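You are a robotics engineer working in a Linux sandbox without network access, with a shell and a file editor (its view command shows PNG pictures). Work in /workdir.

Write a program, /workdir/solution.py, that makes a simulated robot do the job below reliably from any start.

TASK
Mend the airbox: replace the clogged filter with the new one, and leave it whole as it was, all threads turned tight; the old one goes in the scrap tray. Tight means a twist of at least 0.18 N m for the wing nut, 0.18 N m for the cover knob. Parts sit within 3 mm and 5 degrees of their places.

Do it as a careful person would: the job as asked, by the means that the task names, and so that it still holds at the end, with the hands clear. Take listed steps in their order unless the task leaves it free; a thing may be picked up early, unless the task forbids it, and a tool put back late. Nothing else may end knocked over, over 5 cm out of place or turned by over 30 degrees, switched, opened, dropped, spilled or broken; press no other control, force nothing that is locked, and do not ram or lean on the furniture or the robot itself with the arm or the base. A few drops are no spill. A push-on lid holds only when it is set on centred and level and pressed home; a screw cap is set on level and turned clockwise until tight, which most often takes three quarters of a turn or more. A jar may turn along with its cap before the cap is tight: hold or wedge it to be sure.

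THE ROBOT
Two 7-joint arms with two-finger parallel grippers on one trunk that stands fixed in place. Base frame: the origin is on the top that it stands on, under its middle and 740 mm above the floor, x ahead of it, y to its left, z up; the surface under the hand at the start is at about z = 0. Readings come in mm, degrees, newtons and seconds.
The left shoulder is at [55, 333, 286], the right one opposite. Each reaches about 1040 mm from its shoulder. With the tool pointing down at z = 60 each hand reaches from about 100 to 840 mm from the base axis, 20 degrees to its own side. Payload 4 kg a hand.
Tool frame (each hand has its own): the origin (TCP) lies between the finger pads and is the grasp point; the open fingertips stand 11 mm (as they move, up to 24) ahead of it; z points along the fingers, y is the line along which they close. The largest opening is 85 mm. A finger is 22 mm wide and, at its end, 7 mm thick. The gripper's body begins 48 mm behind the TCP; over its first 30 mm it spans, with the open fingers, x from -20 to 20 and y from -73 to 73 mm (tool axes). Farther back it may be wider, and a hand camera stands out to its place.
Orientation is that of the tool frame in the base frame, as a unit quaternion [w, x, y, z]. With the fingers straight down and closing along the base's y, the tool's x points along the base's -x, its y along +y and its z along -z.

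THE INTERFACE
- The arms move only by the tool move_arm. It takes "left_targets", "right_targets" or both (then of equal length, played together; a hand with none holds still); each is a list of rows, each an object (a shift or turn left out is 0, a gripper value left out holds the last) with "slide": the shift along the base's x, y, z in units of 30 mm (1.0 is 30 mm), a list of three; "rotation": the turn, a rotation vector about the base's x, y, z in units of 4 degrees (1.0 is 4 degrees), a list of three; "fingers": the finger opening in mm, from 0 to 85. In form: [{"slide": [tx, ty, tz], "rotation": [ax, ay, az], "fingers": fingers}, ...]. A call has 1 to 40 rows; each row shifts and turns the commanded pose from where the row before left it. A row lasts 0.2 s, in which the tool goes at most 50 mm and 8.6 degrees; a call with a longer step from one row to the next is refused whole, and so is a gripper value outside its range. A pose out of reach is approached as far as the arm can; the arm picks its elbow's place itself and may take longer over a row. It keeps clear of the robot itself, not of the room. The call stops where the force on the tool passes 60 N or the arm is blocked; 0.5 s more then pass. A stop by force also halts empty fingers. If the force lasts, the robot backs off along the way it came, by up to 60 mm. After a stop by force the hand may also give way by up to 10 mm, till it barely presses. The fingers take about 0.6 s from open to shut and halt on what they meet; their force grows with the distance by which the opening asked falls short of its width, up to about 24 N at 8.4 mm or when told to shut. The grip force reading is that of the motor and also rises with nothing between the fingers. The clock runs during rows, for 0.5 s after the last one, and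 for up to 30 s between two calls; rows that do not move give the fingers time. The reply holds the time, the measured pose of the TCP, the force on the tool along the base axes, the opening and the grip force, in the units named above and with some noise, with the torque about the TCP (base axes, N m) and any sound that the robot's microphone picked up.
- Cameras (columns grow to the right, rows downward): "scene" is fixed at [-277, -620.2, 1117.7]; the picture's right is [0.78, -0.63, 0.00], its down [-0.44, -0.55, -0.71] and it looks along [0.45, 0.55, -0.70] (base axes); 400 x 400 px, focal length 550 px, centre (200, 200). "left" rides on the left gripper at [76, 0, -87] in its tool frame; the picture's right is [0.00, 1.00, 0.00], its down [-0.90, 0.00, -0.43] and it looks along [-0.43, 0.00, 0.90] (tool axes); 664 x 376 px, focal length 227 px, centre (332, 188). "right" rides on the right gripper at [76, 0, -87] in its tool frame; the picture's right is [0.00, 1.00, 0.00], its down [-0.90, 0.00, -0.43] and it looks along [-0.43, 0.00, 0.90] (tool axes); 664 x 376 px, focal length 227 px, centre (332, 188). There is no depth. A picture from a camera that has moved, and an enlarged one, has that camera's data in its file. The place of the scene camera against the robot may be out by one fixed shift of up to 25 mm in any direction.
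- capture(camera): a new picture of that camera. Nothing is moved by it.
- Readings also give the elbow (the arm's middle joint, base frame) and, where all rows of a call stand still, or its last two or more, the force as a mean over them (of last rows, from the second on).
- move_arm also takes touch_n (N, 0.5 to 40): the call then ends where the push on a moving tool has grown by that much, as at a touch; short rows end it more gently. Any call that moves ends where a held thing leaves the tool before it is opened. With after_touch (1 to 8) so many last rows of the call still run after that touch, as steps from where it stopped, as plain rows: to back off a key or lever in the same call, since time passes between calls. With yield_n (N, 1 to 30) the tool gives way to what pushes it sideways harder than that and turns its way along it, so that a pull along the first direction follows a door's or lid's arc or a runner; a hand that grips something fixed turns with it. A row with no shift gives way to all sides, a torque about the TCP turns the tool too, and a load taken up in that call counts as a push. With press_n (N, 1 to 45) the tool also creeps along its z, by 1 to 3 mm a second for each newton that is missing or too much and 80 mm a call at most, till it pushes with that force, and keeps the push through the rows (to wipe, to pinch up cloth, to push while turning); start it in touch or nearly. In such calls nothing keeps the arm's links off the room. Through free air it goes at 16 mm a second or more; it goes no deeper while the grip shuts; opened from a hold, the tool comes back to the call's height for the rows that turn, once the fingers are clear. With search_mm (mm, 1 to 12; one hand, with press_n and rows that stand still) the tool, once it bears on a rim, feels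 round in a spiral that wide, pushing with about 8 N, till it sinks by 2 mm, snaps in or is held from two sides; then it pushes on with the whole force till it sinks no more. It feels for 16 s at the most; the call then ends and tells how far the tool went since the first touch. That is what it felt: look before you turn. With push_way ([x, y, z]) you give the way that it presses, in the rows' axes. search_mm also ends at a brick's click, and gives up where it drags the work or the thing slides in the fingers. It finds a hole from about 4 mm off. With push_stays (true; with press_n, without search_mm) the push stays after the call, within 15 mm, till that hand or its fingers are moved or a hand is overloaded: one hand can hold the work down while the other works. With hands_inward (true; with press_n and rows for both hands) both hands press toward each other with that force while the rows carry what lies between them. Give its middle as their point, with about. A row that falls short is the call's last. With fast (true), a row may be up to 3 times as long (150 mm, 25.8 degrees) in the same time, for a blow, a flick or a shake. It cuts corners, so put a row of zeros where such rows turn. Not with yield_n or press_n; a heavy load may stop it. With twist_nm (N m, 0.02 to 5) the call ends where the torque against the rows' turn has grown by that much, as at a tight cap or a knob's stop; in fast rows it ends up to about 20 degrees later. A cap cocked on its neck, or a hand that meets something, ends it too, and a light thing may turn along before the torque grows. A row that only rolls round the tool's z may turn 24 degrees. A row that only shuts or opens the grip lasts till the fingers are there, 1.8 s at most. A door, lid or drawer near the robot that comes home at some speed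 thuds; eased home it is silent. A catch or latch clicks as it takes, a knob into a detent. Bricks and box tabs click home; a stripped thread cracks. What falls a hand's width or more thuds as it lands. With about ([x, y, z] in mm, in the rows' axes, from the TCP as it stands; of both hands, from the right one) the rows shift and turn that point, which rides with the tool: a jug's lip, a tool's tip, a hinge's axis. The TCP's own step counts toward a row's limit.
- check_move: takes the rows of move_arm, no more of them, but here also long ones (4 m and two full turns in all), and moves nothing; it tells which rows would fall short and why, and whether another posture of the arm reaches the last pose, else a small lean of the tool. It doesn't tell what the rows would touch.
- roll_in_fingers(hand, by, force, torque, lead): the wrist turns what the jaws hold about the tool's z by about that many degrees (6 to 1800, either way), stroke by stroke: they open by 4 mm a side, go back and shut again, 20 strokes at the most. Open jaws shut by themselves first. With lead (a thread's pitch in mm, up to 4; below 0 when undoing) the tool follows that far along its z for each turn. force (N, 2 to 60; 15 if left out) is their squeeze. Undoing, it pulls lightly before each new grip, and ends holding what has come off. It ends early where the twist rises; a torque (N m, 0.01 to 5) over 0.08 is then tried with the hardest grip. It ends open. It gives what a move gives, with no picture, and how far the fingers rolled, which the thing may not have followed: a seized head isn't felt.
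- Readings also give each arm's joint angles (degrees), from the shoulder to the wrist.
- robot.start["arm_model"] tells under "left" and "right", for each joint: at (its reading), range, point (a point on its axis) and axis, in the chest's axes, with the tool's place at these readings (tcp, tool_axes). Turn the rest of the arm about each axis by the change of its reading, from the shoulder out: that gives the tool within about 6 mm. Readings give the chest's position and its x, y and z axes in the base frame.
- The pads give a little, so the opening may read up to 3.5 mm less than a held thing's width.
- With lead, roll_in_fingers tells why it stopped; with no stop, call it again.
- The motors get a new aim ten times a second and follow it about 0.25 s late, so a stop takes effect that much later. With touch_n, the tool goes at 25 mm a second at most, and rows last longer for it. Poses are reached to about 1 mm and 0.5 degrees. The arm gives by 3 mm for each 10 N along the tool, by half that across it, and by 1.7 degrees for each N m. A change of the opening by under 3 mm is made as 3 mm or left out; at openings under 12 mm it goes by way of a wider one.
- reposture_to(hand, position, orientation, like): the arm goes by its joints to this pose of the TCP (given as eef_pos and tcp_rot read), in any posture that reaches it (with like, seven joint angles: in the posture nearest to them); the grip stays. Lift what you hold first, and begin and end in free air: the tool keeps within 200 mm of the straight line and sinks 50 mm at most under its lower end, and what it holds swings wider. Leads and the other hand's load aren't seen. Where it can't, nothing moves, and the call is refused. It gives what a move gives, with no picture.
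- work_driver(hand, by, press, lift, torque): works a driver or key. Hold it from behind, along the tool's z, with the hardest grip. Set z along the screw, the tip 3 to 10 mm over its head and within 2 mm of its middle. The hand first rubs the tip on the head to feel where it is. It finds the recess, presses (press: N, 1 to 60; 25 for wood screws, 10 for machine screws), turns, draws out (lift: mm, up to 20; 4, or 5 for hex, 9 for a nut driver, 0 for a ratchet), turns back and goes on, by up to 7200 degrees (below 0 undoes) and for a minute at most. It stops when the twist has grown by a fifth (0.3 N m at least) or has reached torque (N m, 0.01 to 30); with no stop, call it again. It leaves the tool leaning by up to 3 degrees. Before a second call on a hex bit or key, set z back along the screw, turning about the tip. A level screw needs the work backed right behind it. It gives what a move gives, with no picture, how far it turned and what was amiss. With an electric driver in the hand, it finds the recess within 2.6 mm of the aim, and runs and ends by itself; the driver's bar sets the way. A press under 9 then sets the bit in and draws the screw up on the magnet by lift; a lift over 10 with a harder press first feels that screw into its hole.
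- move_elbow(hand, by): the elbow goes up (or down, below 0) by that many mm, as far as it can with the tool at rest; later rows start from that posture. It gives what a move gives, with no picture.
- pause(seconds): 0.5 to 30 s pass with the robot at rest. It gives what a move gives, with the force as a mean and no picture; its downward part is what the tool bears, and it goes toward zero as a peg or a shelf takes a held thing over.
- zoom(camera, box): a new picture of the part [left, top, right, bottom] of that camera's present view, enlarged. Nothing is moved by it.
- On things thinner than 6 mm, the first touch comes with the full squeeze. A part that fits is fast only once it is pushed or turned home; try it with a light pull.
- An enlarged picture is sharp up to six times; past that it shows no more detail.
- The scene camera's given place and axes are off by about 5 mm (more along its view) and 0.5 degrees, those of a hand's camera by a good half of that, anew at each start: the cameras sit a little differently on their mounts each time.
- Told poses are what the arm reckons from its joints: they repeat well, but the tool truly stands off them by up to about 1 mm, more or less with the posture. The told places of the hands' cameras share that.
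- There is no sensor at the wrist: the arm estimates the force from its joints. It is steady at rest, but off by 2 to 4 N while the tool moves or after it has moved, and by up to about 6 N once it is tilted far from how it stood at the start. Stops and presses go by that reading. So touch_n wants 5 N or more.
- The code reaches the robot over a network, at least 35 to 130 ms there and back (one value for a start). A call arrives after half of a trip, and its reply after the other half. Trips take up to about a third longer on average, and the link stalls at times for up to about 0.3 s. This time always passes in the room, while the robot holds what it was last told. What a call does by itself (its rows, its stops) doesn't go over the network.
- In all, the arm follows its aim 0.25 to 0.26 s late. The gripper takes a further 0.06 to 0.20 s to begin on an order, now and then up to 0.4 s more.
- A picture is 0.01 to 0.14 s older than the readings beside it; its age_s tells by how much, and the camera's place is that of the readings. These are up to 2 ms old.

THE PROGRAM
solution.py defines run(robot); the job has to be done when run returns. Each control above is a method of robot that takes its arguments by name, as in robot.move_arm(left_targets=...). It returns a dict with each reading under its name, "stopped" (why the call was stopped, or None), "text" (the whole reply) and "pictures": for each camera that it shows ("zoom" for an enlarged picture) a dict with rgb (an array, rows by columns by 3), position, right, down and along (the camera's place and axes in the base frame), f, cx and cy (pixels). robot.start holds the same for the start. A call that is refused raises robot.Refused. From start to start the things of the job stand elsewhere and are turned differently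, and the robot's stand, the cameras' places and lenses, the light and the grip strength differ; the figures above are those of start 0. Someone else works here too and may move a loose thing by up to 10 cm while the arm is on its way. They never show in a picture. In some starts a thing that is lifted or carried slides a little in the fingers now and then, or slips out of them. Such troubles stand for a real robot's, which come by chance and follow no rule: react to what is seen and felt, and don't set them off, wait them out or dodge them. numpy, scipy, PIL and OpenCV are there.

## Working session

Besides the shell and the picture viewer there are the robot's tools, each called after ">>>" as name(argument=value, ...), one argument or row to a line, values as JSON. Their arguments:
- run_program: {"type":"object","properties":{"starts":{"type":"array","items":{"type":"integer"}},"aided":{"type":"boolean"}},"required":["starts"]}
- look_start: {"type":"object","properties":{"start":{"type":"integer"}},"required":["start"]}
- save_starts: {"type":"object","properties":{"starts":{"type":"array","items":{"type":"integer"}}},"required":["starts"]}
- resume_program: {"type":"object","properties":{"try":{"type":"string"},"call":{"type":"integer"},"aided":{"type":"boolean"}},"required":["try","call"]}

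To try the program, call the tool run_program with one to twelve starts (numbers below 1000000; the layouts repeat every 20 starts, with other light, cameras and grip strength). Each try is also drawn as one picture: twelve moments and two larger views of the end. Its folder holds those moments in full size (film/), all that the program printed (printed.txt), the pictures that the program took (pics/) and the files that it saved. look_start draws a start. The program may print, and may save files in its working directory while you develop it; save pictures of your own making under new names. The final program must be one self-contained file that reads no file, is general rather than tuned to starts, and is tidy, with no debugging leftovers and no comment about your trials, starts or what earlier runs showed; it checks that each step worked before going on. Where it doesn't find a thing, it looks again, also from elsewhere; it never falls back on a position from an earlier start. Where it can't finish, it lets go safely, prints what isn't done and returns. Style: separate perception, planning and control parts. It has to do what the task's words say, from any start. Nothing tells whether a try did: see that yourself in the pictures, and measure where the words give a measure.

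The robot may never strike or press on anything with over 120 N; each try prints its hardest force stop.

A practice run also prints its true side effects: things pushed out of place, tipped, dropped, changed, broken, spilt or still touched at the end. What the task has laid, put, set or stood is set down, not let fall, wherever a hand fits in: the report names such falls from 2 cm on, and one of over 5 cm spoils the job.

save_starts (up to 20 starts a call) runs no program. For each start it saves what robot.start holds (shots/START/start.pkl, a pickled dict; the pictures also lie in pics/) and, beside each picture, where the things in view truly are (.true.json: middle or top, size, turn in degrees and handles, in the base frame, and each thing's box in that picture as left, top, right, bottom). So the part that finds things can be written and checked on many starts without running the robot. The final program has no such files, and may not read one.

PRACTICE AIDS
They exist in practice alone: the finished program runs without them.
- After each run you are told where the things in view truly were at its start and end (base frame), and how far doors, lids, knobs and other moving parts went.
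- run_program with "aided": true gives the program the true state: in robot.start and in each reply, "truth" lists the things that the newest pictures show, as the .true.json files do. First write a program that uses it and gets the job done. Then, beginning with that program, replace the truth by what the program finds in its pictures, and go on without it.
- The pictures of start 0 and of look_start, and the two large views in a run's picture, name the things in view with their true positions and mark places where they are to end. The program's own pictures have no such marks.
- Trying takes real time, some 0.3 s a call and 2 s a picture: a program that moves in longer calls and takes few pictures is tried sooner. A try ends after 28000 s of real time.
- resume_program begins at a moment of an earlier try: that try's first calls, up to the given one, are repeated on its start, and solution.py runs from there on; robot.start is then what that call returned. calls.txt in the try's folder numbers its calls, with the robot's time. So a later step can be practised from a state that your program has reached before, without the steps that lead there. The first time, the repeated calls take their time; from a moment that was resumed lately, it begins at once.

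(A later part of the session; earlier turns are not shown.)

```bash
cd /workdir; cat src/d_view.py src/e_fit.py src/f_find.py
```

```text
# ======================================================================================
# Perception
# ======================================================================================

class View:
    """One picture of a hand camera, with the hand's state and the picture's gradients."""

    def __init__(self, picture, tool, opening, mount, grey):
        axes = np.column_stack([picture[key] for key in ("right", "down", "along")])
        self.told = Pose(picture["position"], Rotation.from_matrix(axes).as_matrix())
        self.camera = self.told @ mount
        self.tool, self.opening, self.grey = tool, opening, grey
        self.f = picture["f"]
        self.centre = np.array([picture["cx"], picture["cy"]]) - 0.5
        self.rgb = cv2.GaussianBlur(np.asarray(picture["rgb"], np.float32), (0, 0), 0.9)
        tone = 16 * np.sqrt(self.rgb + 10)
        self.slopes = [cv2.Sobel(tone, cv2.CV_32F, *order, scale=1 / 8) for order in ((1, 0), (0, 1))]
        self.steepness = np.sqrt((self.slopes[0] ** 2 + self.slopes[1] ** 2).mean(2))
        self.grain = max(0.25, np.percentile(self.steepness, 35))

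    def project(self, points, camera=None):
        local = (camera or self.camera).inverse()(points)
        return self.f * local[..., :2] / np.maximum(local[..., 2:], 1) + self.centre

    def onto(self, pixels, z):
        """Where the rays through these pixels meet the level z."""
        flat = (np.asarray(pixels, float) - self.centre) / self.f
        rays = np.concatenate([flat, np.ones_like(flat[..., :1])], -1) @ self.camera.R.T
        return self.camera.p + rays * (z - self.camera.p[2]) / np.minimum(rays[..., 2:], -1e-3)

    def scale(self, point):
        """Pixels to the millimetre at a point."""
        return self.f / max(20.0, (point - self.camera.p) @ self.camera.axis)

    def shows(self, pixels, margin=3):
        size = np.array(self.rgb.shape[1::-1])
        return ((pixels >= margin) & (pixels < size - 1 - margin)).all(-1)

    def sample(self, image, pixels):
        return cv2.remap(image, pixels.astype(np.float32), None, cv2.INTER_LINEAR,
                         borderMode=cv2.BORDER_CONSTANT)

    def table_pixels(self):
        """Pixels spread over the table's top in front of the robot."""
        pixels = self.project(np.mgrid[120:460:10, -400:400:10, 0:1].reshape(3, -1).T)
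        return np.round(pixels[self.shows(pixels)]).astype(int)

    def coloured(self, colour):
        """Mask of the pixels of this colour."""
        red, green, blue = np.moveaxis(np.log((self.rgb + 4) / (self.grey + 4)), 2, 0)
        (low, high), (least, most) = colour
        return (low < red - green) & (red - green < high) & (least < green - blue) & (green - blue < most)

    def behind_fingers(self, points):
        into_tool = self.tool.inverse()
        start, eye = into_tool(points), into_tool(self.camera.p)
        hidden = np.zeros(len(points), bool)
        for side in (-1, 1):
            box = np.array([[-12, side * (self.opening / 2 - 0.5), -60],
                            [12, side * (self.opening / 2 + 20), fingertip(self.opening) + 1]])
            cuts = (box[:, None] - start) / (eye - start + 1e-9)
            hidden |= np.maximum(cuts.min(0).max(1), 0) < cuts.max(0).min(1)
        return hidden

    def contour(self, shape, pose, others=()):
        """The model's visible edge points (in its frame), their pixels and their normals."""
        rows = shape.contour(pose.inverse()(self.camera.p))
        points = pose(rows[:, :3])
        pixels = self.project(points)
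        along = self.project(points + 0.1 * rows[:, 3:] @ pose.R.T) - pixels
        keep = self.shows(pixels) & ~self.behind_fingers(points)
        keep &= np.linalg.norm(along, axis=1) > 0.025 * self.scale(pose.p)
        for other, place in others:
            into = place.inverse()
            keep &= ~other.hides(into(points), into(self.camera.p))
        return rows[keep, :3], pixels[keep], unit(along[keep, ::-1] * [1, -1])

    def edges_near(self, pixels, normals, reach):
        """For each point the offset of the likeliest edge along its normal, and its merit."""
        offsets = np.arange(-np.ceil(reach) - 1, np.ceil(reach) + 2)
        spots = pixels[:, None] + offsets[:, None] * normals[:, None]
        gx, gy = (self.sample(slope, spots) for slope in self.slopes)
        nx, ny = normals[:, 0, None, None], normals[:, 1, None, None]
        across = np.sqrt(((gx * nx + gy * ny) ** 2).mean(2))
        along = np.sqrt(((gx * ny - gy * nx) ** 2).mean(2))
        before, here, after = across[:, :-2], across[:, 1:-1], across[:, 2:]
        clear = np.maximum(here - 1.8 * along[:, 1:-1] - 1.5 * self.grain, 0)
        merit = clear / (clear + 2 * self.grain) * (here >= before) * (here > after)
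        best = (merit * np.exp(-(offsets[1:-1] / reach) ** 2)).argmax(1)
        pick = np.arange(len(best)), best
        fraction = (after - before)[pick] / (2 * (2 * here - before - after)[pick].clip(1e-6))
        return offsets[1:-1][best] + fraction.clip(-0.5, 0.5), merit[pick]


COARSE_TO_FINE = (2.0, 1.3, 0.8, 0.5, 0.35, 0.35)


def align(arrange, give, reaches=COARSE_TO_FINE):
    """Pull models onto the edges in some pictures; gives the state and the share of edges met.

    arrange(state) lists (view, mount, shape, pose, others); `give` says how far each entry
    of the state is expected to stray from zero.
    """
    give = np.asarray(give, float)
    state, met = np.zeros(len(give)), 0.0
    for reach in reaches:
        nudged = [arrange(state + 0.01 * step) for step in np.eye(len(give))]
        slopes, gaps, merits = [], [], []
        for k, (view, mount, shape, pose, others) in enumerate(arrange(state)):
            view.camera = view.told @ mount
            points, pixels, normals = view.contour(shape, pose, others)
            if len(points) == 0:
                continue
            scale = view.scale(pose(shape.middle))
            offsets, merit = view.edges_near(pixels, normals, max(1.5, reach * scale))
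            moved = [view.project(terms[k][3](points), view.told @ terms[k][1]) for terms in nudged]
            slopes.append(((np.array(moved) - pixels) * normals).sum(2).T / (0.01 * scale))
            gaps.append(offsets / scale)
            merits.append(merit)
        if not gaps:
            return state, 0.0
        slopes, gaps, merits = np.vstack(slopes), np.concatenate(gaps), np.concatenate(merits)
        step = np.zeros(len(give))
        for spread in reach * np.array([1.0, 0.6, 0.4, 0.3]):
            weights = merits / (1 + ((gaps - slopes @ step) / spread) ** 2) / (1.2 * reach) ** 2
            normal = slopes.T @ (slopes * weights[:, None]) + np.diag(give ** -2.0)
            step = np.linalg.solve(normal, slopes.T @ (weights * gaps) - state / give ** 2)
        state += step
        met = np.mean(merits * np.exp(-((gaps - slopes @ step) / reach) ** 2))
    return state, met


def refine(views, shape, pose, give, others=(), reaches=COARSE_TO_FINE):
    """The pose near this one that fits best; `give` is for x, y, z and the turns about them."""
    mounts = [view.told.inverse() @ view.camera for view in views]

    def arrange(state):
        moved = pose.moved(state[:3], state[3:])
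        return [(view, mount, shape, moved, others) for view, mount in zip(views, mounts)]

    state, met = align(arrange, give, reaches)
    return pose.moved(state[:3], state[3:]), met


def edge_maps(view, tolerance):
    """For each of twelve directions, how clear an edge lies within so many pixels."""
    gx, gy = view.slopes
    xx, xy, yy = (gx * gx).mean(2), (gx * gy).mean(2), (gy * gy).mean(2)
    direction = np.degrees(np.arctan2(2 * xy, xx - yy)) / 2
    clear = np.maximum(view.steepness - 2.5 * view.grain, 0)
    clear = clear / (clear + 3 * view.grain)
    maps = [cv2.dilate(clear * np.clip(1.5 - np.abs(wrap(direction - angle, 180)) / 14, 0, 1), disc(tolerance))
            for angle in range(0, 180, 15)]
    return np.array([cv2.GaussianBlur(m.astype(np.float32), (0, 0), 0.4 + tolerance / 3) for m in maps])


def sweep(view, shape, poses, radius, others=()):
    """Slide each pose level within the radius; gives (score, best place) for each, best first."""
    scale = view.scale(poses[0].p)
    step = max(1.0, 1.5 / scale, radius / 25)
    maps = edge_maps(view, 0.55 * step * scale)
    grid = np.mgrid[-radius:radius + step:step, -radius:radius + step:step, 0:1].reshape(3, -1).T
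    grid = grid[np.linalg.norm(grid, axis=1) <= radius]
    found = []
    for pose in poses:
        points, _, normals = view.contour(shape, pose, others)
        if len(points) < 20:
            continue
        some = np.linspace(0, len(points) - 1, 160).astype(int)
        bins = np.round(np.arctan2(normals[some, 1], normals[some, 0]) * 12 / np.pi).astype(int) % 12
        pixels = np.round(view.project(pose(points[some]) + grid[:, None])).astype(int)
        shown = view.shows(pixels)
        pixels *= shown[..., None]
        scores = (maps[bins, pixels[..., 1], pixels[..., 0]] * shown).mean(1)
        found.append((scores.max(), pose.moved(grid[scores.argmax()])))
    return sorted(found, key=lambda item: -item[0])


LEAST_MERIT = 0.3


def spins(part, step):
    """The turns about its axis under which a part has to be looked for."""
    period = part.shape.period
    return np.arange(0, period, step) if period else [part.pose.spin if part.pose else 0.0]


def colour_share(view, part, pose):
    pixels = np.round(view.project(pose(part.shape.bulk))).astype(int)
    pixels = pixels[view.shows(pixels)]
    return view.coloured(part.colour)[pixels[:, 1], pixels[:, 0]].mean() if len(pixels) else 1.0


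def recognise(view, part, poses, radius, others=(), tilt=0.01):
    """The part's pose, if the picture shows it near one of these poses."""
    give = [9, 9, 4, tilt, tilt, 6 if part.shape.period else 0.01]
    best, merit = None, LEAST_MERIT
    for _, pose in sweep(view, part.shape, poses, radius, others)[:3]:
        pose, met = refine([view], part.shape, pose, give, others)
        met *= min(1.0, colour_share(view, part, pose) / 0.15)
        if met > merit:
            best, merit = pose, met
    return best


def on_level(view, part, pose, z, others=()):
    """Fit again with the part's height held at z, which makes its place more exact."""
    eye, middle = view.camera.p, pose(part.shape.middle)
    shift = (middle - eye) * (z - pose.p[2]) / (middle[2] - eye[2])
    give = [3, 3, 0.05, 0.01, 0.01, 4 if part.shape.period else 0.01]
    return refine([view], part.shape, pose.moved(shift), give, others, COARSE_TO_FINE[2:])[0]


def on_axis(view, part, pose, stud, others=()):
    """Fit again with the part held on the stud's axis, which makes its height more exact."""
    eye, middle = view.camera.p, pose(part.shape.middle)
    ray = middle - eye
    z = pose.p[2] + ray[2] * ((stud - middle)[:2] @ ray[:2]) / (ray[:2] @ ray[:2])
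    give = [0.03, 0.03, 3, 0.01, 0.01, 4]
    return refine([view], part.shape, upright(level(stud, z), pose.spin), give, others,
                  COARSE_TO_FINE[1:])[0]


def calibrate(views, cover, knob):
    """From several views of the shut airbox: the camera's mount, the cover's and knob's poses."""
    rows, offsets, turns = [], [], []
    for view in views:
        above = [(knob.shape, cover.pose.moved(UP * cover.shape.height))]
        pose = recognise(view, cover, [cover.pose], 18, above)
        if pose is None:
            return None
        rows.append(np.hstack([np.eye(3)[:, :2], -view.told.R]))
        offsets.append(pose.p - UP * cover.seat)
        tops = [upright(pose.p + UP * cover.shape.height, spin) for spin in spins(knob, 4)]
        turns.append(np.exp(2j * np.pi * sweep(view, knob.shape, tops, 2)[0][1].spin / knob.shape.period))
    guess = np.linalg.lstsq(np.vstack(rows), np.concatenate(offsets), rcond=None)[0]
    spin = np.angle(sum(turns)) * knob.shape.period / (2 * np.pi)

    def unpack(state):
        return (Pose(guess[2:] + state[:3], turn(state[3:6])),
                upright(level(guess[:2] + state[6:8], cover.seat)),
                upright(level(guess[:2] + state[8:10], knob.seat), spin + state[10]))

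    def arrange(state):
        mount, below, above = unpack(state)
        terms = []
        for view, stray in zip(views, state[11:].reshape(-1, 3)):
            terms.append((view, mount, cover.shape, below.moved(stray), [(knob.shape, above)]))
            terms.append((view, mount, knob.shape, above.moved(stray), ()))
        return terms

    state, met = align(arrange, [3] * 3 + [0.4] * 3 + [3] * 4 + [5] + [0.15] * 3 * len(views))
    return unpack(state) if met > LEAST_MERIT else None


def bare_table(view):
    """Mask of the table's top where nothing lies on it: the wide stretch without sharp edges."""
    sharp = 2.2 + 1.5 * view.grain
    calm = cv2.erode((view.steepness < sharp).astype(np.uint8), disc(2))
    labels = ndimage.label(calm)[0]
    pixels = view.table_pixels()
    votes = np.bincount(labels[pixels[:, 1], pixels[:, 0]], minlength=2)
    bare = cv2.dilate((labels == 1 + votes[1:].argmax()).astype(np.uint8), disc(2)) > 0
    labels = ndimage.label(~bare)[0]
    return ~np.isin(labels, labels[~bare & (view.steepness > 1.7 * sharp)])


def likely_places(view, part, z):
    """Places at height z where a wide picture shows a patch of the part's colour and size."""
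    mask = ~bare_table(view) if part.colour is GREY else view.coloured(part.colour)
    mask = ndimage.binary_fill_holes(cv2.morphologyEx(mask.astype(np.uint8), cv2.MORPH_CLOSE, disc(2)))
    depth = cv2.GaussianBlur(cv2.distanceTransform(mask.astype(np.uint8), cv2.DIST_L2, 5), (0, 0), 1.5)
    rows, columns = np.nonzero((depth > 0.8) & (depth == ndimage.maximum_filter(depth, 11)))
    found = []
    for place, size in zip(view.onto(np.column_stack([columns, rows]), z), depth[rows, columns]):
        share = size / view.scale(place) / part.shape.bound
        if 0.15 < share < 1.6 and 20 < place[0] < 750 and abs(place[1]) < 700:
            found.append((abs(np.log(share / 0.7)), place))
    places = []
    for _, place in sorted(found, key=lambda item: item[0]):
        if all(apart(place, other) > 0.5 * part.shape.bound for other in places):
            places.append(place)
    return places


class TableMap:
    """How high things may stand on each cell of the table, carved from wide pictures."""

    CELL, CORNER, SIZE, CEILING = 5.0, np.array([-100.0, -750.0]), (190, 300), 280

    def __init__(self, views):
        self.places = np.moveaxis(np.indices(self.SIZE), 0, -1) * self.CELL + self.CORNER
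        self.heights = np.full(self.SIZE, self.CEILING, np.float32)
        for view in views:
            bare = bare_table(view).astype(np.float32)
            for z in range(0, self.CEILING, 10):
                points = np.dstack([self.places, np.full(self.SIZE, z)])
                free = view.sample(bare, view.project(points)) > 0.5
                self.heights[free] = np.minimum(self.heights[free], z)

    def around(self, place, radius):
        return np.linalg.norm(self.places - place[:2], axis=2) < radius

    def cells(self, points):
        index = np.round((points[..., :2] - self.CORNER) / self.CELL).astype(int)
        return tuple(np.moveaxis(np.clip(index, 0, np.array(self.SIZE) - 1), -1, 0))
```

```bash
cd /workdir; cat src/g_plan.py src/h_hand.py
```

```text
# ======================================================================================
# Planning
# ======================================================================================

class Reach:
    """What one arm reaches with its elbow up."""

    def __init__(self, model, chest):
        points = np.array(model["point"], float)
        self.shoulder = points[1] + chest
        self.upper = np.linalg.norm(points[3] - points[1])
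        self.fore = np.linalg.norm(points[5] - points[3])
        self.hand = np.linalg.norm(model["tcp"] - points[5])

    def to_wrist(self, tool):
        return tool.p - self.hand * tool.axis - self.shoulder

    def easy_yaw(self, tool):
        """The tool's yaw at which the last joint is in the middle of its range."""
        return bearing(self.to_wrist(tool)) + 180

    def strain(self, tool):
        """Near 0 for an easy pose, more towards the joints' limits, infinite past them."""
        span = self.to_wrist(tool)
        length = np.linalg.norm(span)
        if not 275 < length < self.upper + self.fore - 35:
            return np.inf
        inner = np.arccos((self.fore ** 2 + length ** 2 - self.upper ** 2) / (2 * self.fore * length))
        slope = np.arcsin(span[2] / length) - inner
        forearm = np.cos(slope) * heading(bearing(span)) + np.sin(slope) * UP
        bend = np.degrees(np.arccos(np.clip(forearm @ tool.axis, -1, 1)))
        if bend > 112:
            return np.inf
        twist = wrap(tool_yaw(tool) - self.easy_yaw(tool))
        return ((length - 480) / 190) ** 6 + (bend / 105) ** 8 + (twist / 130) ** 6


def gripper_points(opening):
    """Points on the underside of the gripper, in the tool frame."""
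    tip, jaw = fingertip(opening), opening / 2
    slabs = [((-11, 11), (jaw, jaw + 9), tip), ((-11, 11), (jaw + 9, jaw + 22), tip - 16),
             ((-14, 14), (jaw + 22, min(73, jaw + 40)), -20), ((-20, 20), (0, 73), -48),
             ((-45, 45), (0, 50), -78), ((50, 100), (0, 35), -68), ((-80, 80), (0, 50), -160)]
    points = np.vstack([np.mgrid[x0:x1:(2 + (x1 - x0) // 14) * 1j, y0:y1:(2 + (y1 - y0) // 14) * 1j,
                                 z:z:1j].reshape(3, -1).T for (x0, x1), (y0, y1), z in slabs])
    return np.vstack([points, points * [1, -1, 1]])


def grip_on(part, pose, yaw, lean=0.0):
    """The tool's pose for holding an upright part."""
    axis = tool_pose(pose.p, yaw, lean).axis
    corner = part.bite * np.cos(np.radians(lean)) + 9 * abs(np.sin(np.radians(lean)))
    rise = max(0.0, corner - max(part.bite, part.pinch - 2))
    pinch = pose(UP * part.pinch) + UP * rise
    return tool_pose(pinch - (fingertip(part.width) - part.bite) * axis, yaw, lean)


def grip_yaws(part, pose, step=15):
    """The yaws at which the jaws lie flat on the part."""
    return pose.spin + np.arange(0, 360, part.shape.period or step)


def glide(start, goal, yaw_change, step):
    """Poses from start to goal, at most a row apart, with the yaw going the way given."""
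    leans = [turn(-UP * tool_yaw(pose)) @ pose.R for pose in (start, goal)]
    tipping = turn_vector(leans[1] @ leans[0].T)
    degrees = np.hypot(yaw_change, np.linalg.norm(tipping))
    count = int(np.ceil(max(np.linalg.norm(goal.p - start.p) / step, degrees / 8, 1)))
    return [Pose(start.p + share * (goal.p - start.p),
                 turn(UP * (tool_yaw(start) + share * yaw_change)) @ turn(share * tipping) @ leans[0])
            for share in np.arange(1, count + 1) / count]


class Terrain:
    """What is in the way when one part is handled: the table's map and all other parts."""

    MARGINS = ((5, 60.0), (15, 4.0), (30, 1.0))     # mm, and the cost of coming nearer than that

    def __init__(self, table, stud, parts):
        self.table, self.stud = table, stud
        heights = table.heights.copy()
        columns = [(stud, 8, STUD_TOP)]
        for part in parts:
            points = part.pose(part.shape.points)
            columns.append((part.middle, max(apart(p, part.middle) for p in points), points[:, 2].max()))
        for place, radius, top in columns:
            cells = table.around(place, radius + 2)
            heights[cells] = np.maximum(heights[cells], top)
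        self.room = ndimage.distance_transform_edt(heights == 0) * table.CELL
        self.grown = [cv2.dilate(heights, disc(margin / table.CELL)) for margin, _ in self.MARGINS]

    def crowding(self, tool, opening):
        points = tool(gripper_points(opening))
        cells = self.table.cells(points)
        return sum(cost * ((grown[cells] > 0) & (points[:, 2] < grown[cells] + margin / 2)).any()
                   for grown, (margin, cost) in zip(self.grown, self.MARGINS))

    def clear_height(self, path, points):
        """How high the TCP has to be for these points of the tool to pass over everything."""
        offsets = np.array([points @ pose.R.T for pose in path])
        places = offsets + np.array([pose.p for pose in path])[:, None]
        return (self.grown[1][self.table.cells(places)] + 10 - offsets[..., 2]).max()

    def best_grip(self, reach, part, pose, lean, yaw=None):
        """Cost and tool pose of the best way to hold the part there, near this yaw if one is given."""
        options = [(np.inf, None)]
        for angle in grip_yaws(part, pose):
            tool = grip_on(part, pose, angle, lean)
            cost = reach.strain(tool) + (lean / 25) ** 2
            if cost < np.inf:
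                cost += self.crowding(tool, part.opening)
                options.append((cost + (0 if yaw is None else abs(wrap(angle - yaw)) / 200), tool))
        return min(options, key=lambda option: option[0])

    def free_spots(self, part, near):
        """Bare places to stand the part on, the handiest first."""
        places, room = self.table.places[::4, ::4].reshape(-1, 2), self.room[::4, ::4].ravel()
        to_stud = np.linalg.norm(places - self.stud[:2], axis=1)
        spare = room - part.shape.radius
        cost = (to_stud + np.linalg.norm(places - near[:2], axis=1)) / 2 + 3 * np.maximum(50 - spare, 0)
        usable = np.flatnonzero((spare > 22) & (to_stud > 85 + part.shape.radius))
        return [level(places[k], 0) for k in usable[np.argsort(cost[usable])]]


# ======================================================================================
# Control
# ======================================================================================

class Mishap(Exception):
    """A step went wrong; it may be tried again."""


class Hand:
    """One arm with its gripper and camera."""

    TOUCH = 6.0     # N

    def __init__(self, robot, side, readings):
        self.robot, self.side, self.readings = robot, side, readings
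        self.reach = Reach(readings["arm_model"][side], np.array(readings["chest position"]))
        self.aim = self.pose            # the commanded pose
        self.mount = Pose()             # how its camera sits off the place that is told
        self.grey = None                # the table's colour as its camera sees it
        self.load, self.hold = None, None       # the part it holds, and its pose in the tool frame

    def reading(self, name):
        return np.array(self.readings[f"{self.side}_{name}"], float)

    @property
    def pose(self):
        return Pose(self.reading("eef_pos"), Rotation.from_quat(np.roll(self.reading("tcp_rot"), -1)).as_matrix())

    @property
    def width(self):
        return float(self.reading("width"))

    @property
    def twist(self):
        return self.reading("moment")[2]

    def send(self, rows, **options):
        """Play the rows; tells why they were stopped, if they were."""
        reply = self.robot.move_arm(**{f"{self.side}_targets": rows}, **options)
        self.readings.update(reply)
        return reply["stopped"]

    def follow(self, path, fingers=None, linger=0, **options):
        """Go through these poses; tells whether a touch or twist that was asked for ended it."""
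        for first in range(0, len(path), 36):
            poses = [self.aim] + path[first:first + 36]
            rows = [{"slide": ((b.p - a.p) / 30).tolist(), "rotation": (turn_vector(b.R @ a.R.T) / 4).tolist()}
                    for a, b in zip(poses, poses[1:])]
            if fingers is not None:
                rows[0]["fingers"] = float(fingers)
            stopped = self.send(rows + [{}] * linger, **options)
            felt = bool(stopped) and "as was asked" in stopped
            self.aim = self.on_line(poses) if felt else self.pose if stopped else poses[-1]
            if self.load and self.width < self.load.width - 6:
                self.load.pose, self.load = self.pose @ self.hold, None
                raise Mishap("it slipped out of the fingers")
            if felt:
                return True
            if stopped:
                raise Mishap(stopped.split(";")[0])
        return False

    def on_line(self, poses):
        """The commanded pose after a touch: on the line of these poses, as far as the tool got."""
        way, here = unit(poses[-1].p - poses[0].p), self.pose
        turned = wrap(tool_yaw(here) - tool_yaw(poses[0])) * (not np.allclose(poses[0].R, poses[1].R, atol=0.01))
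        return poses[0].moved(way * ((here.p - poses[0].p) @ way), UP * turned)

    def path_to(self, goal, step=45):
        """The straight path, rolling the way that keeps the last joint within its range."""
        joint = self.reading("joint angles")[6] * (1 if self.side == "right" else -1)
        easy = [self.reach.easy_yaw(pose) for pose in (self.aim, goal)]
        now = joint + wrap(tool_yaw(self.aim) - easy[0] - joint)
        change = wrap(tool_yaw(goal) - tool_yaw(self.aim))
        then = now + change - wrap(easy[1] - easy[0])
        return glide(self.aim, goal, change - 360 * np.sign(then) * (abs(then) > 190), step)

    def move(self, goal, step=45, **options):
        """Go to a pose through free air, and make sure of being there."""
        for _ in range(3):
            if self.follow(self.path_to(goal, step), **options):
                return True
            miss = self.pose.p - goal.p
            if np.linalg.norm(miss) < 2.5 and np.linalg.norm(turn_vector(self.pose.R @ goal.R.T)) < 1.5:
                self.aim = self.aim.moved(0.25 * miss)
                return False
            self.aim = self.pose
        raise Mishap(f"the {self.side} arm did not get where it was sent")

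    def rise(self, by, step=3, **options):
        """Shift straight up, or down, whatever the tool bears."""
        return self.follow(glide(self.aim, self.aim.moved(UP * by), 0, step), **options)

    def feel_down(self, z):
        """Lower the TCP to this height; tells whether it came to bear on something on the way."""
        while self.aim.p[2] > z + 0.1:
            if self.rise(z - self.aim.p[2], step=4, touch_n=self.TOUCH) or self.pose.p[2] > z + 1.2:
                before = self.pose.p[2]
                self.rise(-2.5)
                if before - self.pose.p[2] < 1.2:
                    self.rise(self.pose.p[2] - self.aim.p[2] - 0.5)
                    return True
        return False

    def helix(self, axis, angle, pitch, step):
        """Poses that turn the tool about an upright axis as a thread of this pitch does."""
        count = int(np.ceil(abs(angle) / step))
        arm = self.aim.p - level(axis, self.aim.p[2])
        return [self.aim.moved(turn(UP * a) @ arm - arm + UP * pitch * a / 360, UP * a)
                for a in angle * np.arange(1, count + 1) / count]

    def roll(self, angle, pitch=0.0, **options):
        """Turn an upright tool about its own axis; anticlockwise from above is positive."""
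        return self.follow(self.helix(self.aim.p, angle, pitch, 20), **options)

    def fingers(self, opening):
        self.send([{"fingers": float(opening)}, {}, {}])

    def close(self, part):
        self.fingers(0)
        if not -3 < self.width - part.width < 5:
            raise Mishap("the fingers did not close on it squarely")
        self.load, self.hold = part, self.pose.inverse() @ part.pose

    def release(self):
        part, self.load = self.load, None
        part.pose = self.pose @ self.hold
        self.fingers(part.opening)

    def look(self, point=None, half=None):
        """A picture: the whole view, or `half` mm to each side of a point, enlarged."""
        picture = self.robot.capture(camera=self.side)["pictures"][self.side] if point is None else \
            self.robot.zoom(camera=self.side, box=self.box_around(point, half))["pictures"]["zoom"]
        view = View(picture, self.pose, self.width, self.mount, self.grey)
        if point is None:
            self.lens = (self.pose.inverse() @ view.told, view.f, view.centre, view.rgb.shape[1::-1])
        if self.grey is None:
            columns, rows = view.table_pixels().T
            view.grey = self.grey = np.median(view.rgb[rows, columns], axis=0)
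        return view

    def box_around(self, point, half):
        seat, f, centre, size = self.lens
        x, y, depth = (self.pose @ seat @ self.mount).inverse()(point)
        radius = min(max(f * half * np.linalg.norm([x, y, depth]) / depth ** 2, 25), size[1] / 2)
        middle = np.clip(centre + f * np.array([x, y]) / depth, radius, np.array(size) - radius)
        return [int(edge) for edge in (*(middle - radius), *(middle + radius))]
```

```bash
cd /workdir; cat src/i_job.py src/z_dev.py; cat dev/build.sh
```

```text
# ======================================================================================
# The job
# ======================================================================================

HIGH = 420.0            # over everything on the table
LOOK_RISE = 42.0        # how far over its grip the hand looks at a part
LEANS = (0, -15, 15, -25, 25, -35, 35)
STATIONS = (("left", (360, 380), 180, 10), ("right", (280, 0), 0, 15), ("right", (380, 40), 180, 10),
            ("right", (360, -260), 180, 10))
REST = {"left": tool_pose((280, 560, HIGH), 180), "right": tool_pose((360, -330, HIGH), 180)}
ENOUGH_TWIST, AIMED_TWIST = 0.3, 0.46       # N m; the task asks for 0.18
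TRIES = 6


class Job:
    def __init__(self, robot):
        readings = dict(robot.start)
        self.hands = {side: Hand(robot, side, readings) for side in ("right", "left")}
        self.worker = self.hands["right"]
        self.parts = make_parts()
        self.knob, self.cover, self.nut, self.retainer, self.old, self.new, self.tray = self.parts
        self.table, self.stud = None, None
        self.steps = [("look over the table", self.survey, None), ("measure the airbox", self.measure, None)]
        self.steps += [(f"take off the {part.name}", self.take_off, part)
                       for part in (self.knob, self.cover, self.nut, self.retainer)]
        self.steps += [("put the clogged filter in the scrap tray", self.scrap, self.old)]
        self.steps += [(f"put on the {part.name}", self.put_on, part)
                       for part in (self.new, self.retainer, self.nut, self.cover, self.knob)]

    def run(self):
        while self.steps and self.persist(*self.steps[0]):
            self.steps.pop(0)
        self.let_go()
        print("Not done: " + "; ".join(step[0] for step in self.steps) if self.steps else "The airbox is mended.")

    def persist(self, title, action, part):
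        for _ in range(TRIES):
            try:
                action(*[part] if part else [])
                return True
            except (Mishap, self.worker.robot.Refused) as mishap:
                print(f"{title}: {mishap}")
                self.let_go(rest=False)
        return False

    def let_go(self, rest=True):
        """Set down whatever is held, and get the hands clear."""
        for hand in self.hands.values():
            for action in (self.unload, self.withdraw) + (self.rest,) * rest:
                try:
                    action(hand)
                except (Mishap, hand.robot.Refused) as mishap:
                    print(f"clearing the {hand.side} hand: {mishap}")

    def unload(self, hand):
        if hand.load and not self.on_stud(hand.pose @ hand.hold):
            self.park(hand)

    def withdraw(self, hand):
        if hand.load:
            hand.feel_down(hand.aim.p[2] - 100)
            hand.release()
        hand.fingers(min(85, max(hand.width + 8, 46)))
        hand.rise(max(0, 200 - hand.aim.p[2]), step=15)

    # ---------------------------------------------------------------- getting about

    def terrain(self, without=None):
        return Terrain(self.table, self.stud, [p for p in self.parts if p.pose and p is not without])

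    def fly(self, hand, goal):
        """Go to a pose high over the table."""
        hand.move(Pose(level(hand.aim.p, max(HIGH - 80, hand.aim.p[2])), hand.aim.R))
        hand.move(goal, fingers=85)

    def rest(self, hand):
        if np.linalg.norm(hand.aim.p - REST[hand.side].p) > 10:
            self.fly(hand, REST[hand.side])

    def travel(self, hand, goal, opening=None):
        """Up, across and down to the goal, no higher than the things on the way call for."""
        for other in self.hands.values():
            if other is not hand:
                self.rest(other)
        points = gripper_points(max(hand.width, opening or 0))
        if hand.load:
            points = np.vstack([points, hand.hold(hand.load.shape.points)])
        clear = self.terrain(hand.load).clear_height([hand.aim] + hand.path_to(goal, 10), points)
        z = max(min(clear, HIGH), min(hand.aim.p[2], goal.p[2]))
        step = 22 if hand.load else 45
        if z > hand.aim.p[2]:
            hand.rise(z - hand.aim.p[2], step)
        hand.move(Pose(level(goal.p, max(z, goal.p[2])), goal.R), step, fingers=opening)
        if not hand.load and z > goal.p[2] + 1:
            hand.move(goal)

    def work_yaw(self):
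        """The yaw from which the hand can turn half a turn clockwise on the stud."""
        return self.worker.reach.easy_yaw(tool_pose(self.stud, 0)) + 90

    # ---------------------------------------------------------------- finding things

    def survey(self):
        views = []
        for part in self.parts:
            part.pose = None
        wanted = ((self.cover, self.cover.seat), (self.new, 0), (self.tray, 0))
        for hand in self.hands.values():
            hand.move(Pose(level(hand.aim.p, HIGH), hand.aim.R), fingers=85)
        for side, place, yaw, lean in STATIONS:
            hand = self.hands[side]
            hand.move(tool_pose(level(place, HIGH), yaw, lean))
            views.append(hand.look())
            for part, z in wanted:
                part.pose = part.pose or self.spot(hand, views[-1], part, z)
            if hand is not self.worker:
                self.rest(hand)
        missing = [part.name for part, _ in wanted if part.pose is None]
        if missing:
            raise Mishap("found no " + " and no ".join(missing))
        self.stud = level(self.cover.middle, STUD_TOP)
        self.table = table = TableMap(views)
        for place, radius, top in ((self.stud, 85, DISH_TOP), (self.new.middle, 50, 0)):
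            cells = table.around(place, radius)
            table.heights[cells] = np.minimum(table.heights[cells], top)
        for hand in self.hands.values():
            table.heights[table.around(hand.reach.shoulder, 55)] = table.CEILING
        self.knob.pose = upright(level(self.stud, self.knob.seat))

    def spot(self, hand, view, part, z):
        """Look more closely at what might be the part, standing at height z, in a wide picture."""
        shape = part.shape
        for place in likely_places(view, part, z + shape.middle[2])[:6]:
            poses = [upright(level(place, z), spin) for spin in spins(part, 6)]
            pose = recognise(hand.look(place, 1.5 * shape.bound + 15), part, poses, 0.5 * shape.bound + 12)
            if pose:
                return Pose(level(pose.p, z), pose.R)
        return None

    def measure(self):
        """Look at the airbox from all sides, to learn the stud's place and the camera's."""
        hand, views = self.worker, []
        hand.mount = Pose()
        for turned, z in ((60, 290), (20, 195), (-70, 195), (-160, 195), (-220, 290), (-240, 195)):
            self.travel(hand, tool_pose(level(self.stud, z), self.work_yaw() + turned), 85)
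            views.append(hand.look(level(self.stud, 115), 60))
        found = calibrate(views, self.cover, self.knob)
        if found is None:
            self.survey()
            raise Mishap("the cover and its knob were not seen clearly")
        hand.mount, self.cover.pose, self.knob.pose = found
        self.stud = level(self.knob.pose.p, STUD_TOP)
        for part in (self.nut, self.retainer, self.old):
            part.pose = upright(level(self.stud, part.seat))

    def on_stud(self, pose):
        return apart(pose.p, self.stud) < 5 and pose.p[2] > 25

    def screens(self, part):
        """The bodies that may hide some of the part."""
        return [(STUD_SHAPE, Pose(self.stud))] + [
            (other.shape, other.pose) for other in self.parts
            if other.pose and other is not part and other.middle[2] > part.middle[2]
            and apart(other.middle, part.middle) < 90]

    def see_on_stud(self, part):
        """From where the hand is: whether the part sits on the stud, and how."""
        heights = np.linspace(part.seat, part.thread, 3) if part.pitch else [part.seat]
        poses = [upright(level(self.stud, z), spin) for z in heights for spin in spins(part, 6)]
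        view = self.worker.look(level(self.stud, part.seat + part.shape.height * 0.7), part.shape.radius + 18)
        pose = recognise(view, part, poses, 4, self.screens(part))
        if pose and part.pitch and self.on_stud(pose):
            pose = on_axis(view, part, pose, self.stud, self.screens(part))
        elif pose and abs(pose.p[2] - part.seat) < 2:
            pose = on_level(view, part, pose, part.seat, self.screens(part))
        part.pose = pose or part.pose
        return pose is not None

    def see_on_table(self, hand, part):
        z = part.pose.p[2] if part.pose.p[2] < 10 else 0.0
        poses = [upright(level(part.pose.p, z), spin) for spin in spins(part, 6)]
        view = hand.look(poses[0](part.shape.middle), part.shape.bound + 22)
        pose = recognise(view, part, poses, 18, self.screens(part))
        if pose and hand is not self.worker:
            pose = Pose(level(pose.p, z), pose.R)
        elif pose:
            for floor in (0.0, TRAY_FLOOR):
                if abs(pose.p[2] - floor) < 2:
                    pose = on_level(view, part, pose, floor, self.screens(part))
                    break
        part.pose = pose or part.pose
        return pose is not None

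    def see_in_hand(self, hand):
        """Measure how the part sits in the fingers; tells where that puts it."""
        part, tool = hand.load, hand.pose
        expected = tool @ hand.hold
        part.pose = expected
        turns = np.arange(-30, 31, 6) if part.shape.period else [0]
        poses = [expected.moved(-UP * drop, UP * a) for drop in (0, 4, 8, 12, 16) for a in turns]
        view = hand.look(expected(part.shape.middle * 1.4), part.shape.radius + 16)
        others = [(STUD_SHAPE, Pose(self.stud))]
        pose = recognise(view, part, poses, 4, others, tilt=3)
        if pose is None:
            raise Mishap("it is not to be seen in the fingers")
        if np.linalg.norm(np.cross(pose.axis, expected.axis)) < 0.025 and abs(pose.p[2] - expected.p[2]) < 1.2:
            straight = expected.moved(pose.p - expected.p, UP * wrap(pose.spin - expected.spin))
            pose = on_level(view, part, straight, expected.p[2], others)
        part.pose, hand.hold = pose, tool.inverse() @ pose
        return pose

    def locate(self, part):
        """Go and look at the part where it was last; if it is not there, search for it."""
        for searched in (False, True):
            if searched:
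                self.search(part)
            if apart(part.pose.p, self.stud) < 15 and part.pose.p[2] > 25:
                above = max(STUD_TOP + 32, part.seat + part.shape.height + 32)
                yaw = tool_yaw(self.worker.aim) if apart(self.worker.aim.p, self.stud) < 20 else self.work_yaw()
                self.travel(self.worker, tool_pose(level(self.stud, above), yaw), part.opening)
                if self.see_on_stud(part):
                    return
            else:
                part.pose = upright(level(part.pose.p, min(part.pose.p[2], TRAY_FLOOR)), part.pose.spin)
                hand, tool = self.choose_grip(part)
                self.travel(hand, tool.moved(UP * LOOK_RISE), part.opening)
                if self.see_on_table(hand, part):
                    return
        raise Mishap("it was not found")

    def search(self, part):
        """Look for a part that is not where it was: first round about, then over the whole table."""
        last = part.pose.p
        for side, place, yaw, lean in sorted(STATIONS, key=lambda station: apart(station[1], last)):
            hand = self.hands[side]
            self.travel(hand, tool_pose(level(place, HIGH), yaw, lean), 85)
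            pose = self.spot(hand, hand.look(), part, 0)
            if pose:
                part.pose = pose
                return
        raise Mishap("it is nowhere to be seen")

    # ---------------------------------------------------------------- picking and placing

    def choose_grip(self, part):
        """The hand and tool pose for a part on the table: the worker's, straight down, if it can."""
        terrain, yaw = self.terrain(part), self.work_yaw()
        cost, tool = terrain.best_grip(self.worker.reach, part, part.pose, 0, yaw)
        if cost < 50:
            return self.worker, tool
        options = [(*terrain.best_grip(hand.reach, part, part.pose, lean), hand)
                   for hand in self.hands.values() for lean in LEANS]
        cost, tool, hand = min(options, key=lambda option: option[0])
        if tool is None:
            raise Mishap("it is out of reach")
        return hand, tool

    def grasp(self, hand, part, tool):
        """Come down on the part from above and shut the fingers on it."""
        if apart(hand.aim.p, tool.p) > 25 or np.linalg.norm(turn_vector(hand.aim.R @ tool.R.T)) > 20:
            self.travel(hand, tool.moved(UP * LOOK_RISE), part.opening)
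        hand.move(Pose(level(tool.p, max(hand.aim.p[2], tool.p[2] + 5)), tool.R), fingers=part.opening)
        if hand.feel_down(tool.p[2]):
            raise Mishap("the fingers met something on their way down")
        hand.close(part)

    def lower_onto(self, hand, z):
        """Stand the held part on a surface at this height and let go of it."""
        lowest = (hand.aim @ hand.hold)(hand.load.shape.points)[:, 2].min()
        expected = hand.aim.p[2] - lowest + z
        if lowest - z > 35:
            hand.rise(30 - (lowest - z), step=22)
        if not hand.feel_down(expected - 5):
            raise Mishap("it met no surface to stand on")
        if hand.pose.p[2] > expected + 1.5 and self.see_in_hand(hand)(hand.load.shape.points)[:, 2].min() > z + 4:
            raise Mishap("something lies where it was to stand")
        hand.release()
        hand.rise(LOOK_RISE, step=15)

    def park(self, hand):
        """Stand the held part on a free spot where the worker can take it from above."""
        part = hand.load
        terrain, grip = self.terrain(part), hand.hold.inverse()
        options = []
        for rank, spot in enumerate(terrain.free_spots(part, hand.aim.p)):
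            straight = grip_on(part, upright(spot), self.work_yaw())
            if self.worker.reach.strain(straight) > 3:
                continue
            for turned in (0, 30, -30, 60, -60, 90, -90, 135, -135, 180):
                tool = upright(spot, (hand.aim @ hand.hold).spin + turned) @ grip
                cost = hand.reach.strain(tool) + rank / 20 + abs(turned) / 60
                if cost < np.inf:
                    options.append((cost + terrain.crowding(tool, part.opening), tool))
            if len(options) > 250:
                break
        if not options:
            raise Mishap("there is no free spot for it")
        self.travel(hand, min(options, key=lambda option: option[0])[1].moved(UP * 30))
        self.lower_onto(hand, 0)

    def take_from_stud(self, part, tool=None):
        hand = self.worker
        if part.pitch:
            self.unscrew(part)
        else:
            self.grasp(hand, part, tool or grip_on(part, part.pose, self.work_yaw()))
        foot = (hand.aim @ hand.hold).p[2]
        hand.rise(min(14, STUD_TOP - foot), step=3)
        hand.rise(STUD_TOP + 10 - (hand.aim @ hand.hold).p[2], step=12)

    def take_from_table(self, part):
        """Get the part, just seen on the table, into the worker's fingers from straight above."""
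        for _ in range(3):
            hand, tool = self.choose_grip(part)
            self.grasp(hand, part, tool)
            hand.rise(12, step=4)
            if hand is self.worker and tool.axis[2] < -0.999:
                return
            self.park(hand)
            self.locate(part)
        raise Mishap("it could not be brought within reach")

    # ---------------------------------------------------------------- threads

    def regrip(self, part, wanted_yaw):
        """With open fingers round the part on the stud: roll to its flats and shut them."""
        hand = self.worker
        easy = self.work_yaw() - 90
        yaw = wanted_yaw + wrap(part.pose.spin - wanted_yaw, part.shape.period)
        tool = grip_on(part, upright(level(self.stud, part.pose.p[2])), yaw)
        joint = hand.reading("joint angles")[6]
        change = (yaw - easy) - (joint + wrap(tool_yaw(hand.aim) - easy - joint))
        if abs(change) > 1:
            hand.roll(change)
        if hand.aim.p[2] > tool.p[2] + 5:
            self.grasp(hand, part, tool)
        else:
            hand.move(tool)
            hand.close(part)

    def is_caught(self):
        """Pull lightly: whether the thread holds the part."""
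        hand = self.worker
        before = hand.pose.p[2]
        hand.rise(3)
        caught = hand.pose.p[2] - before < 1.5
        hand.rise(-3)
        return caught

    def let_go_and_look(self, part):
        self.worker.release()
        if not self.see_on_stud(part):
            raise Mishap("it is no longer on the stud")

    def unscrew(self, part):
        """Turn the part off its thread, half a turn at a time; ends holding it."""
        hand = self.worker
        for _ in range(24):
            self.regrip(part, self.work_yaw() - 180)
            hand.roll(180, part.pitch)
            if part.pose.p[2] > part.thread - 2.5 and not self.is_caught():
                return
            self.let_go_and_look(part)
        raise Mishap("it does not come off its thread")

    def start_thread(self, part):
        """Turn the held part, resting on its thread, till the thread has taken it."""
        hand = self.worker
        for _ in range(3):
            hand.rise(-1)
            hand.follow(hand.helix(self.stud, -180, part.pitch, 8), twist_nm=0.5)
            hand.rise(1)
            if self.is_caught():
                return self.let_go_and_look(part)
            hand.follow(hand.helix(self.stud, wrap(self.work_yaw() - tool_yaw(hand.aim) - 90) + 90, 0, 8))
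            hand.feel_down(hand.aim.p[2] - 4)
        raise Mishap("its thread does not take")

    def wind_tight(self, part, room):
        """Turn on in small steps till the twist is there; gives the twist that the part then held."""
        hand = self.worker
        for _ in range(int(room / 5)):
            hand.follow(hand.helix(hand.aim.p, -5, part.pitch, 5), linger=2)
            if hand.twist - self.slack > AIMED_TWIST or hand.width > part.width + 2.5:
                break
        loaded = hand.twist
        hand.release()
        return loaded - hand.twist

    def tighten(self, part):
        hand = self.worker
        for _ in range(30):
            self.regrip(part, self.work_yaw())
            self.slack = hand.twist
            turn_left = 360 * (part.pose.p[2] - part.seat) / part.pitch
            if turn_left > 330:
                hand.roll(-180, part.pitch, twist_nm=0.5)
                self.let_go_and_look(part)
                continue
            twist = self.wind_tight(part, 180)
            if not self.see_on_stud(part):
                raise Mishap("it is no longer on the stud")
            if twist >= ENOUGH_TWIST and part.pose.p[2] < part.seat + 1:
                print(f"The {part.name} holds {twist:.2f} N m.")
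                return
        raise Mishap("it does not get tight")

    # ---------------------------------------------------------------- the steps

    def take_off(self, part):
        self.locate(part)
        if self.on_stud(part.pose):
            self.take_from_stud(part)
        elif apart(part.middle, self.stud) < 70 + part.shape.radius:
            self.take_from_table(part)
        else:
            return
        self.park(self.worker)
        if not self.see_on_table(self.worker, part):
            raise Mishap("it does not stand where it was put")

    def in_tray(self, part):
        x, y, z = self.tray.pose.inverse()(part.middle)
        return abs(x) < 50 and abs(y) < 35 and z < 40

    def scrap(self, part):
        hand = self.worker
        self.locate(part)
        terrain = self.terrain(part)
        options = []
        for lean in LEANS:
            cost, tool = terrain.best_grip(hand.reach, part, part.pose, lean, self.work_yaw())
            options.append((cost + self.tray_grip(part, lean)[0], lean, tool))
        cost, lean, tool = min(options, key=lambda option: option[0])
        if cost == np.inf:
            raise Mishap("the arm cannot bring it to the tray")
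        if self.on_stud(part.pose):
            self.take_from_stud(part, tool)
        else:
            self.grasp(hand, part, tool)
        for _ in range(3):
            self.travel(hand, self.tray_grip(part, lean)[1].moved(UP * 60))
            believed = self.tray.pose
            poses = [upright(believed.p, spin) for spin in spins(self.tray, 5)]
            seen = recognise(hand.look(), self.tray, poses, 120, [(part.shape, hand.pose @ hand.hold)])
            if seen is None:
                raise Mishap("the tray is not where it was")
            self.tray.pose = upright(level(seen.p, 0), seen.spin)
            if apart(seen.p, believed.p) < 12:
                break
        hand.move(Pose(level(self.tray_grip(part, lean)[1].p, hand.aim.p[2]), self.tray_grip(part, lean)[1].R))
        self.lower_onto(hand, TRAY_FLOOR)
        if not (self.see_on_table(hand, part) and self.in_tray(part)):
            raise Mishap("it is not in the tray")

    def tray_grip(self, part, lean):
        terrain = Terrain(self.table, self.stud, [p for p in self.parts if p not in (part, self.tray)])
        return terrain.best_grip(self.worker.reach, part, self.tray.pose.moved(UP * TRAY_FLOOR), lean)

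    def slip_on(self, part):
        """Lower the held part over the stud to its seat or thread, feeling round if it catches."""
        hand = self.worker
        end = part.thread or part.seat
        self.see_in_hand(hand)
        spin = part.pose.spin + self.work_yaw() - tool_yaw(hand.aim) if part.pitch or part is self.new else 0
        self.travel(hand, upright(self.stud + UP * 10, spin) @ hand.hold.inverse())
        rounds = [np.zeros(3)] * 3 + [r * heading(a) for r in (0.8, 1.6) for a in (0, 180, 60, 240, 120, 300)]
        pose = self.see_in_hand(hand)
        for offset in rounds:
            tool = upright(level(self.stud, pose.p[2]) + offset, spin) @ hand.hold.inverse()
            hand.move(tool)
            hand.move(tool.moved(-UP * 1.5))
            hand.feel_down(hand.aim.p[2] - (pose.p[2] - end) - 2)
            pose = self.see_in_hand(hand)
            if pose.p[2] < end + 1.3:
                return
            hand.rise(5)
            pose = pose.moved(UP * 5)
        raise Mishap("it does not go over the stud")

    def put_on(self, part):
        hand = self.worker
        self.locate(part)
        if not self.on_stud(part.pose):
            self.take_from_table(part)
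            self.slip_on(part)
            if part.pitch:
                self.start_thread(part)
            else:
                hand.release()
                self.locate(part)
        if part.pitch:
            self.tighten(part)
        elif not self.on_stud(part.pose) or abs(part.pose.p[2] - part.seat) > 1.5:
            raise Mishap("it is not seated")
        hand.rise(max(0, STUD_TOP + 45 - hand.aim.p[2]), step=15)


def run(robot):
    Job(robot).run()


# ---- development harness
import pickle, time, traceback, os
_log=open('log.txt','w',buffering=1); _n=[0]; _S={'truth':{}}
np.set_printoptions(precision=2,suppress=True,linewidth=250)
def _who():
    return '>'.join(f.name for f in traceback.extract_stack()[:-2] if f.name not in ('<module>','run','_run_code','_run_module_as_main','persist','follow','_w','send','_send'))
def _L(*a): print(*a,file=_log)
_send0=Hand.send
def _send(self,rows,**o):
    s=_send0(self,rows,**o); r=self.readings; _S['calls']=_S.get('calls',0)+1
    extra=[l for l in r['text'].split('\n') if not l.startswith(('left','right','chest','time_s'))]
    _L('#%d t%.0f'%(_S['calls'],r['time_s']),self.side[0],_who(),len(rows),self.pose.p,'yaw %.0f'%tool_yaw(self.pose),'w',self.width,'F',self.reading('contact_force'),'Mz',self.twist,'J',self.reading('joint angles')[::2].round(),' | '.join(extra)[:170])
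    return s
Hand.send=_send
class _Rob:
    def __init__(s,r): s.r=r; s.start=r.start; s.Refused=r.Refused
    def __getattr__(s,k):
        f=getattr(s.r,k)
        def g(**kw):
            rep=f(**kw)
            if k in('zoom','capture'):
                _S['calls']=_S.get('calls',0)+1; _S['pic']=rep['pictures']['zoom' if k=='zoom' else kw['camera']]; _S['truth']={t['name']:t for t in rep.get('truth',[])}
            return rep
        return g
_look0=Hand.look
def _w(self,*a):
    v=_look0(self,*a); _n[0]+=1; v.id=_n[0]; v.raw=_S['pic']['rgb']; v.truth=_S['truth']
    d={k:x for k,x in _S['pic'].items() if k!='rgb'}; d.update(p=v.tool.p,R=v.tool.R,w=v.opening,grey=v.grey,mount=(self.mount.p,self.mount.R),truth=list(_S['truth'].values()),who=_who(),side=self.side)
    pickle.dump(d,open('v%03d.pkl'%v.id,'wb')); cv2.imwrite('v%03d.png'%v.id,np.ascontiguousarray(v.raw[...,::-1])); return v
Hand.look=_w
_TN={'cover':'airbox cover','retainer':'filter retainer'}
_ref0=refine
def refine(*a,**k):
    r=_ref0(*a,**k); _S.setdefault('met',[]).append(round(r[1],2)); return r
def _wrapfit(f):
    def _w(view,part,*a,**k):
        _S['met']=[]; t0=time.time(); pose=f(view,part,*a,**k); t=view.truth.get(_TN.get(part.name,part.name))
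        _L('   v%03d'%view.id,f.__name__,_who(),part.name,'met',_S['met'],*(['NONE'] if pose is None else [pose.p,'tilt %.1f spin %.0f col %.2f'%(pose.tilt,pose.spin,colour_share(view,part,pose))]),*(['T',t.get('centre'),t.get('foot_top_z'),t.get('yaw'),t.get('tilt')] if t else []),'%.1fs'%(time.time()-t0))
        pickle.dump(dict(part=part.name,pose=pose and (pose.p,pose.R)),open('r%03d.pkl'%view.id,'wb')); return pose
    return _w
recognise,on_level,on_axis=map(_wrapfit,(recognise,on_level,on_axis))
_cal0=calibrate
def calibrate(*a):
    r=_cal0(*a); _L('CAL',r and (r[0].p,turn_vector(r[0].R),r[1].p,r[2].p,r[2].spin)); return r
_print=print
def print(*a,**k):
    _print(*a,**k)
    if 'file' not in k: _L('PRINT',*a)
def run(robot):
    job=Job(_Rob(robot))
    try: job.run()
    finally:
        if job.table: np.save('heights.npy',job.table.heights)
#!/bin/sh
# build.sh [dev]  -> solution.py
cd /workdir/src; cat [a-y]_*.py > /workdir/dev/clean.py
if [ "$1" = dev ]; then cat /workdir/dev/clean.py z_dev.py $2 > ../solution.py; else cp /workdir/dev/clean.py ../solution.py; fi
cd /tmp && python3 -c "exec(compile(open('/workdir/solution.py').read(),'s','exec'))" && wc -l /workdir/dev/clean.py
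```

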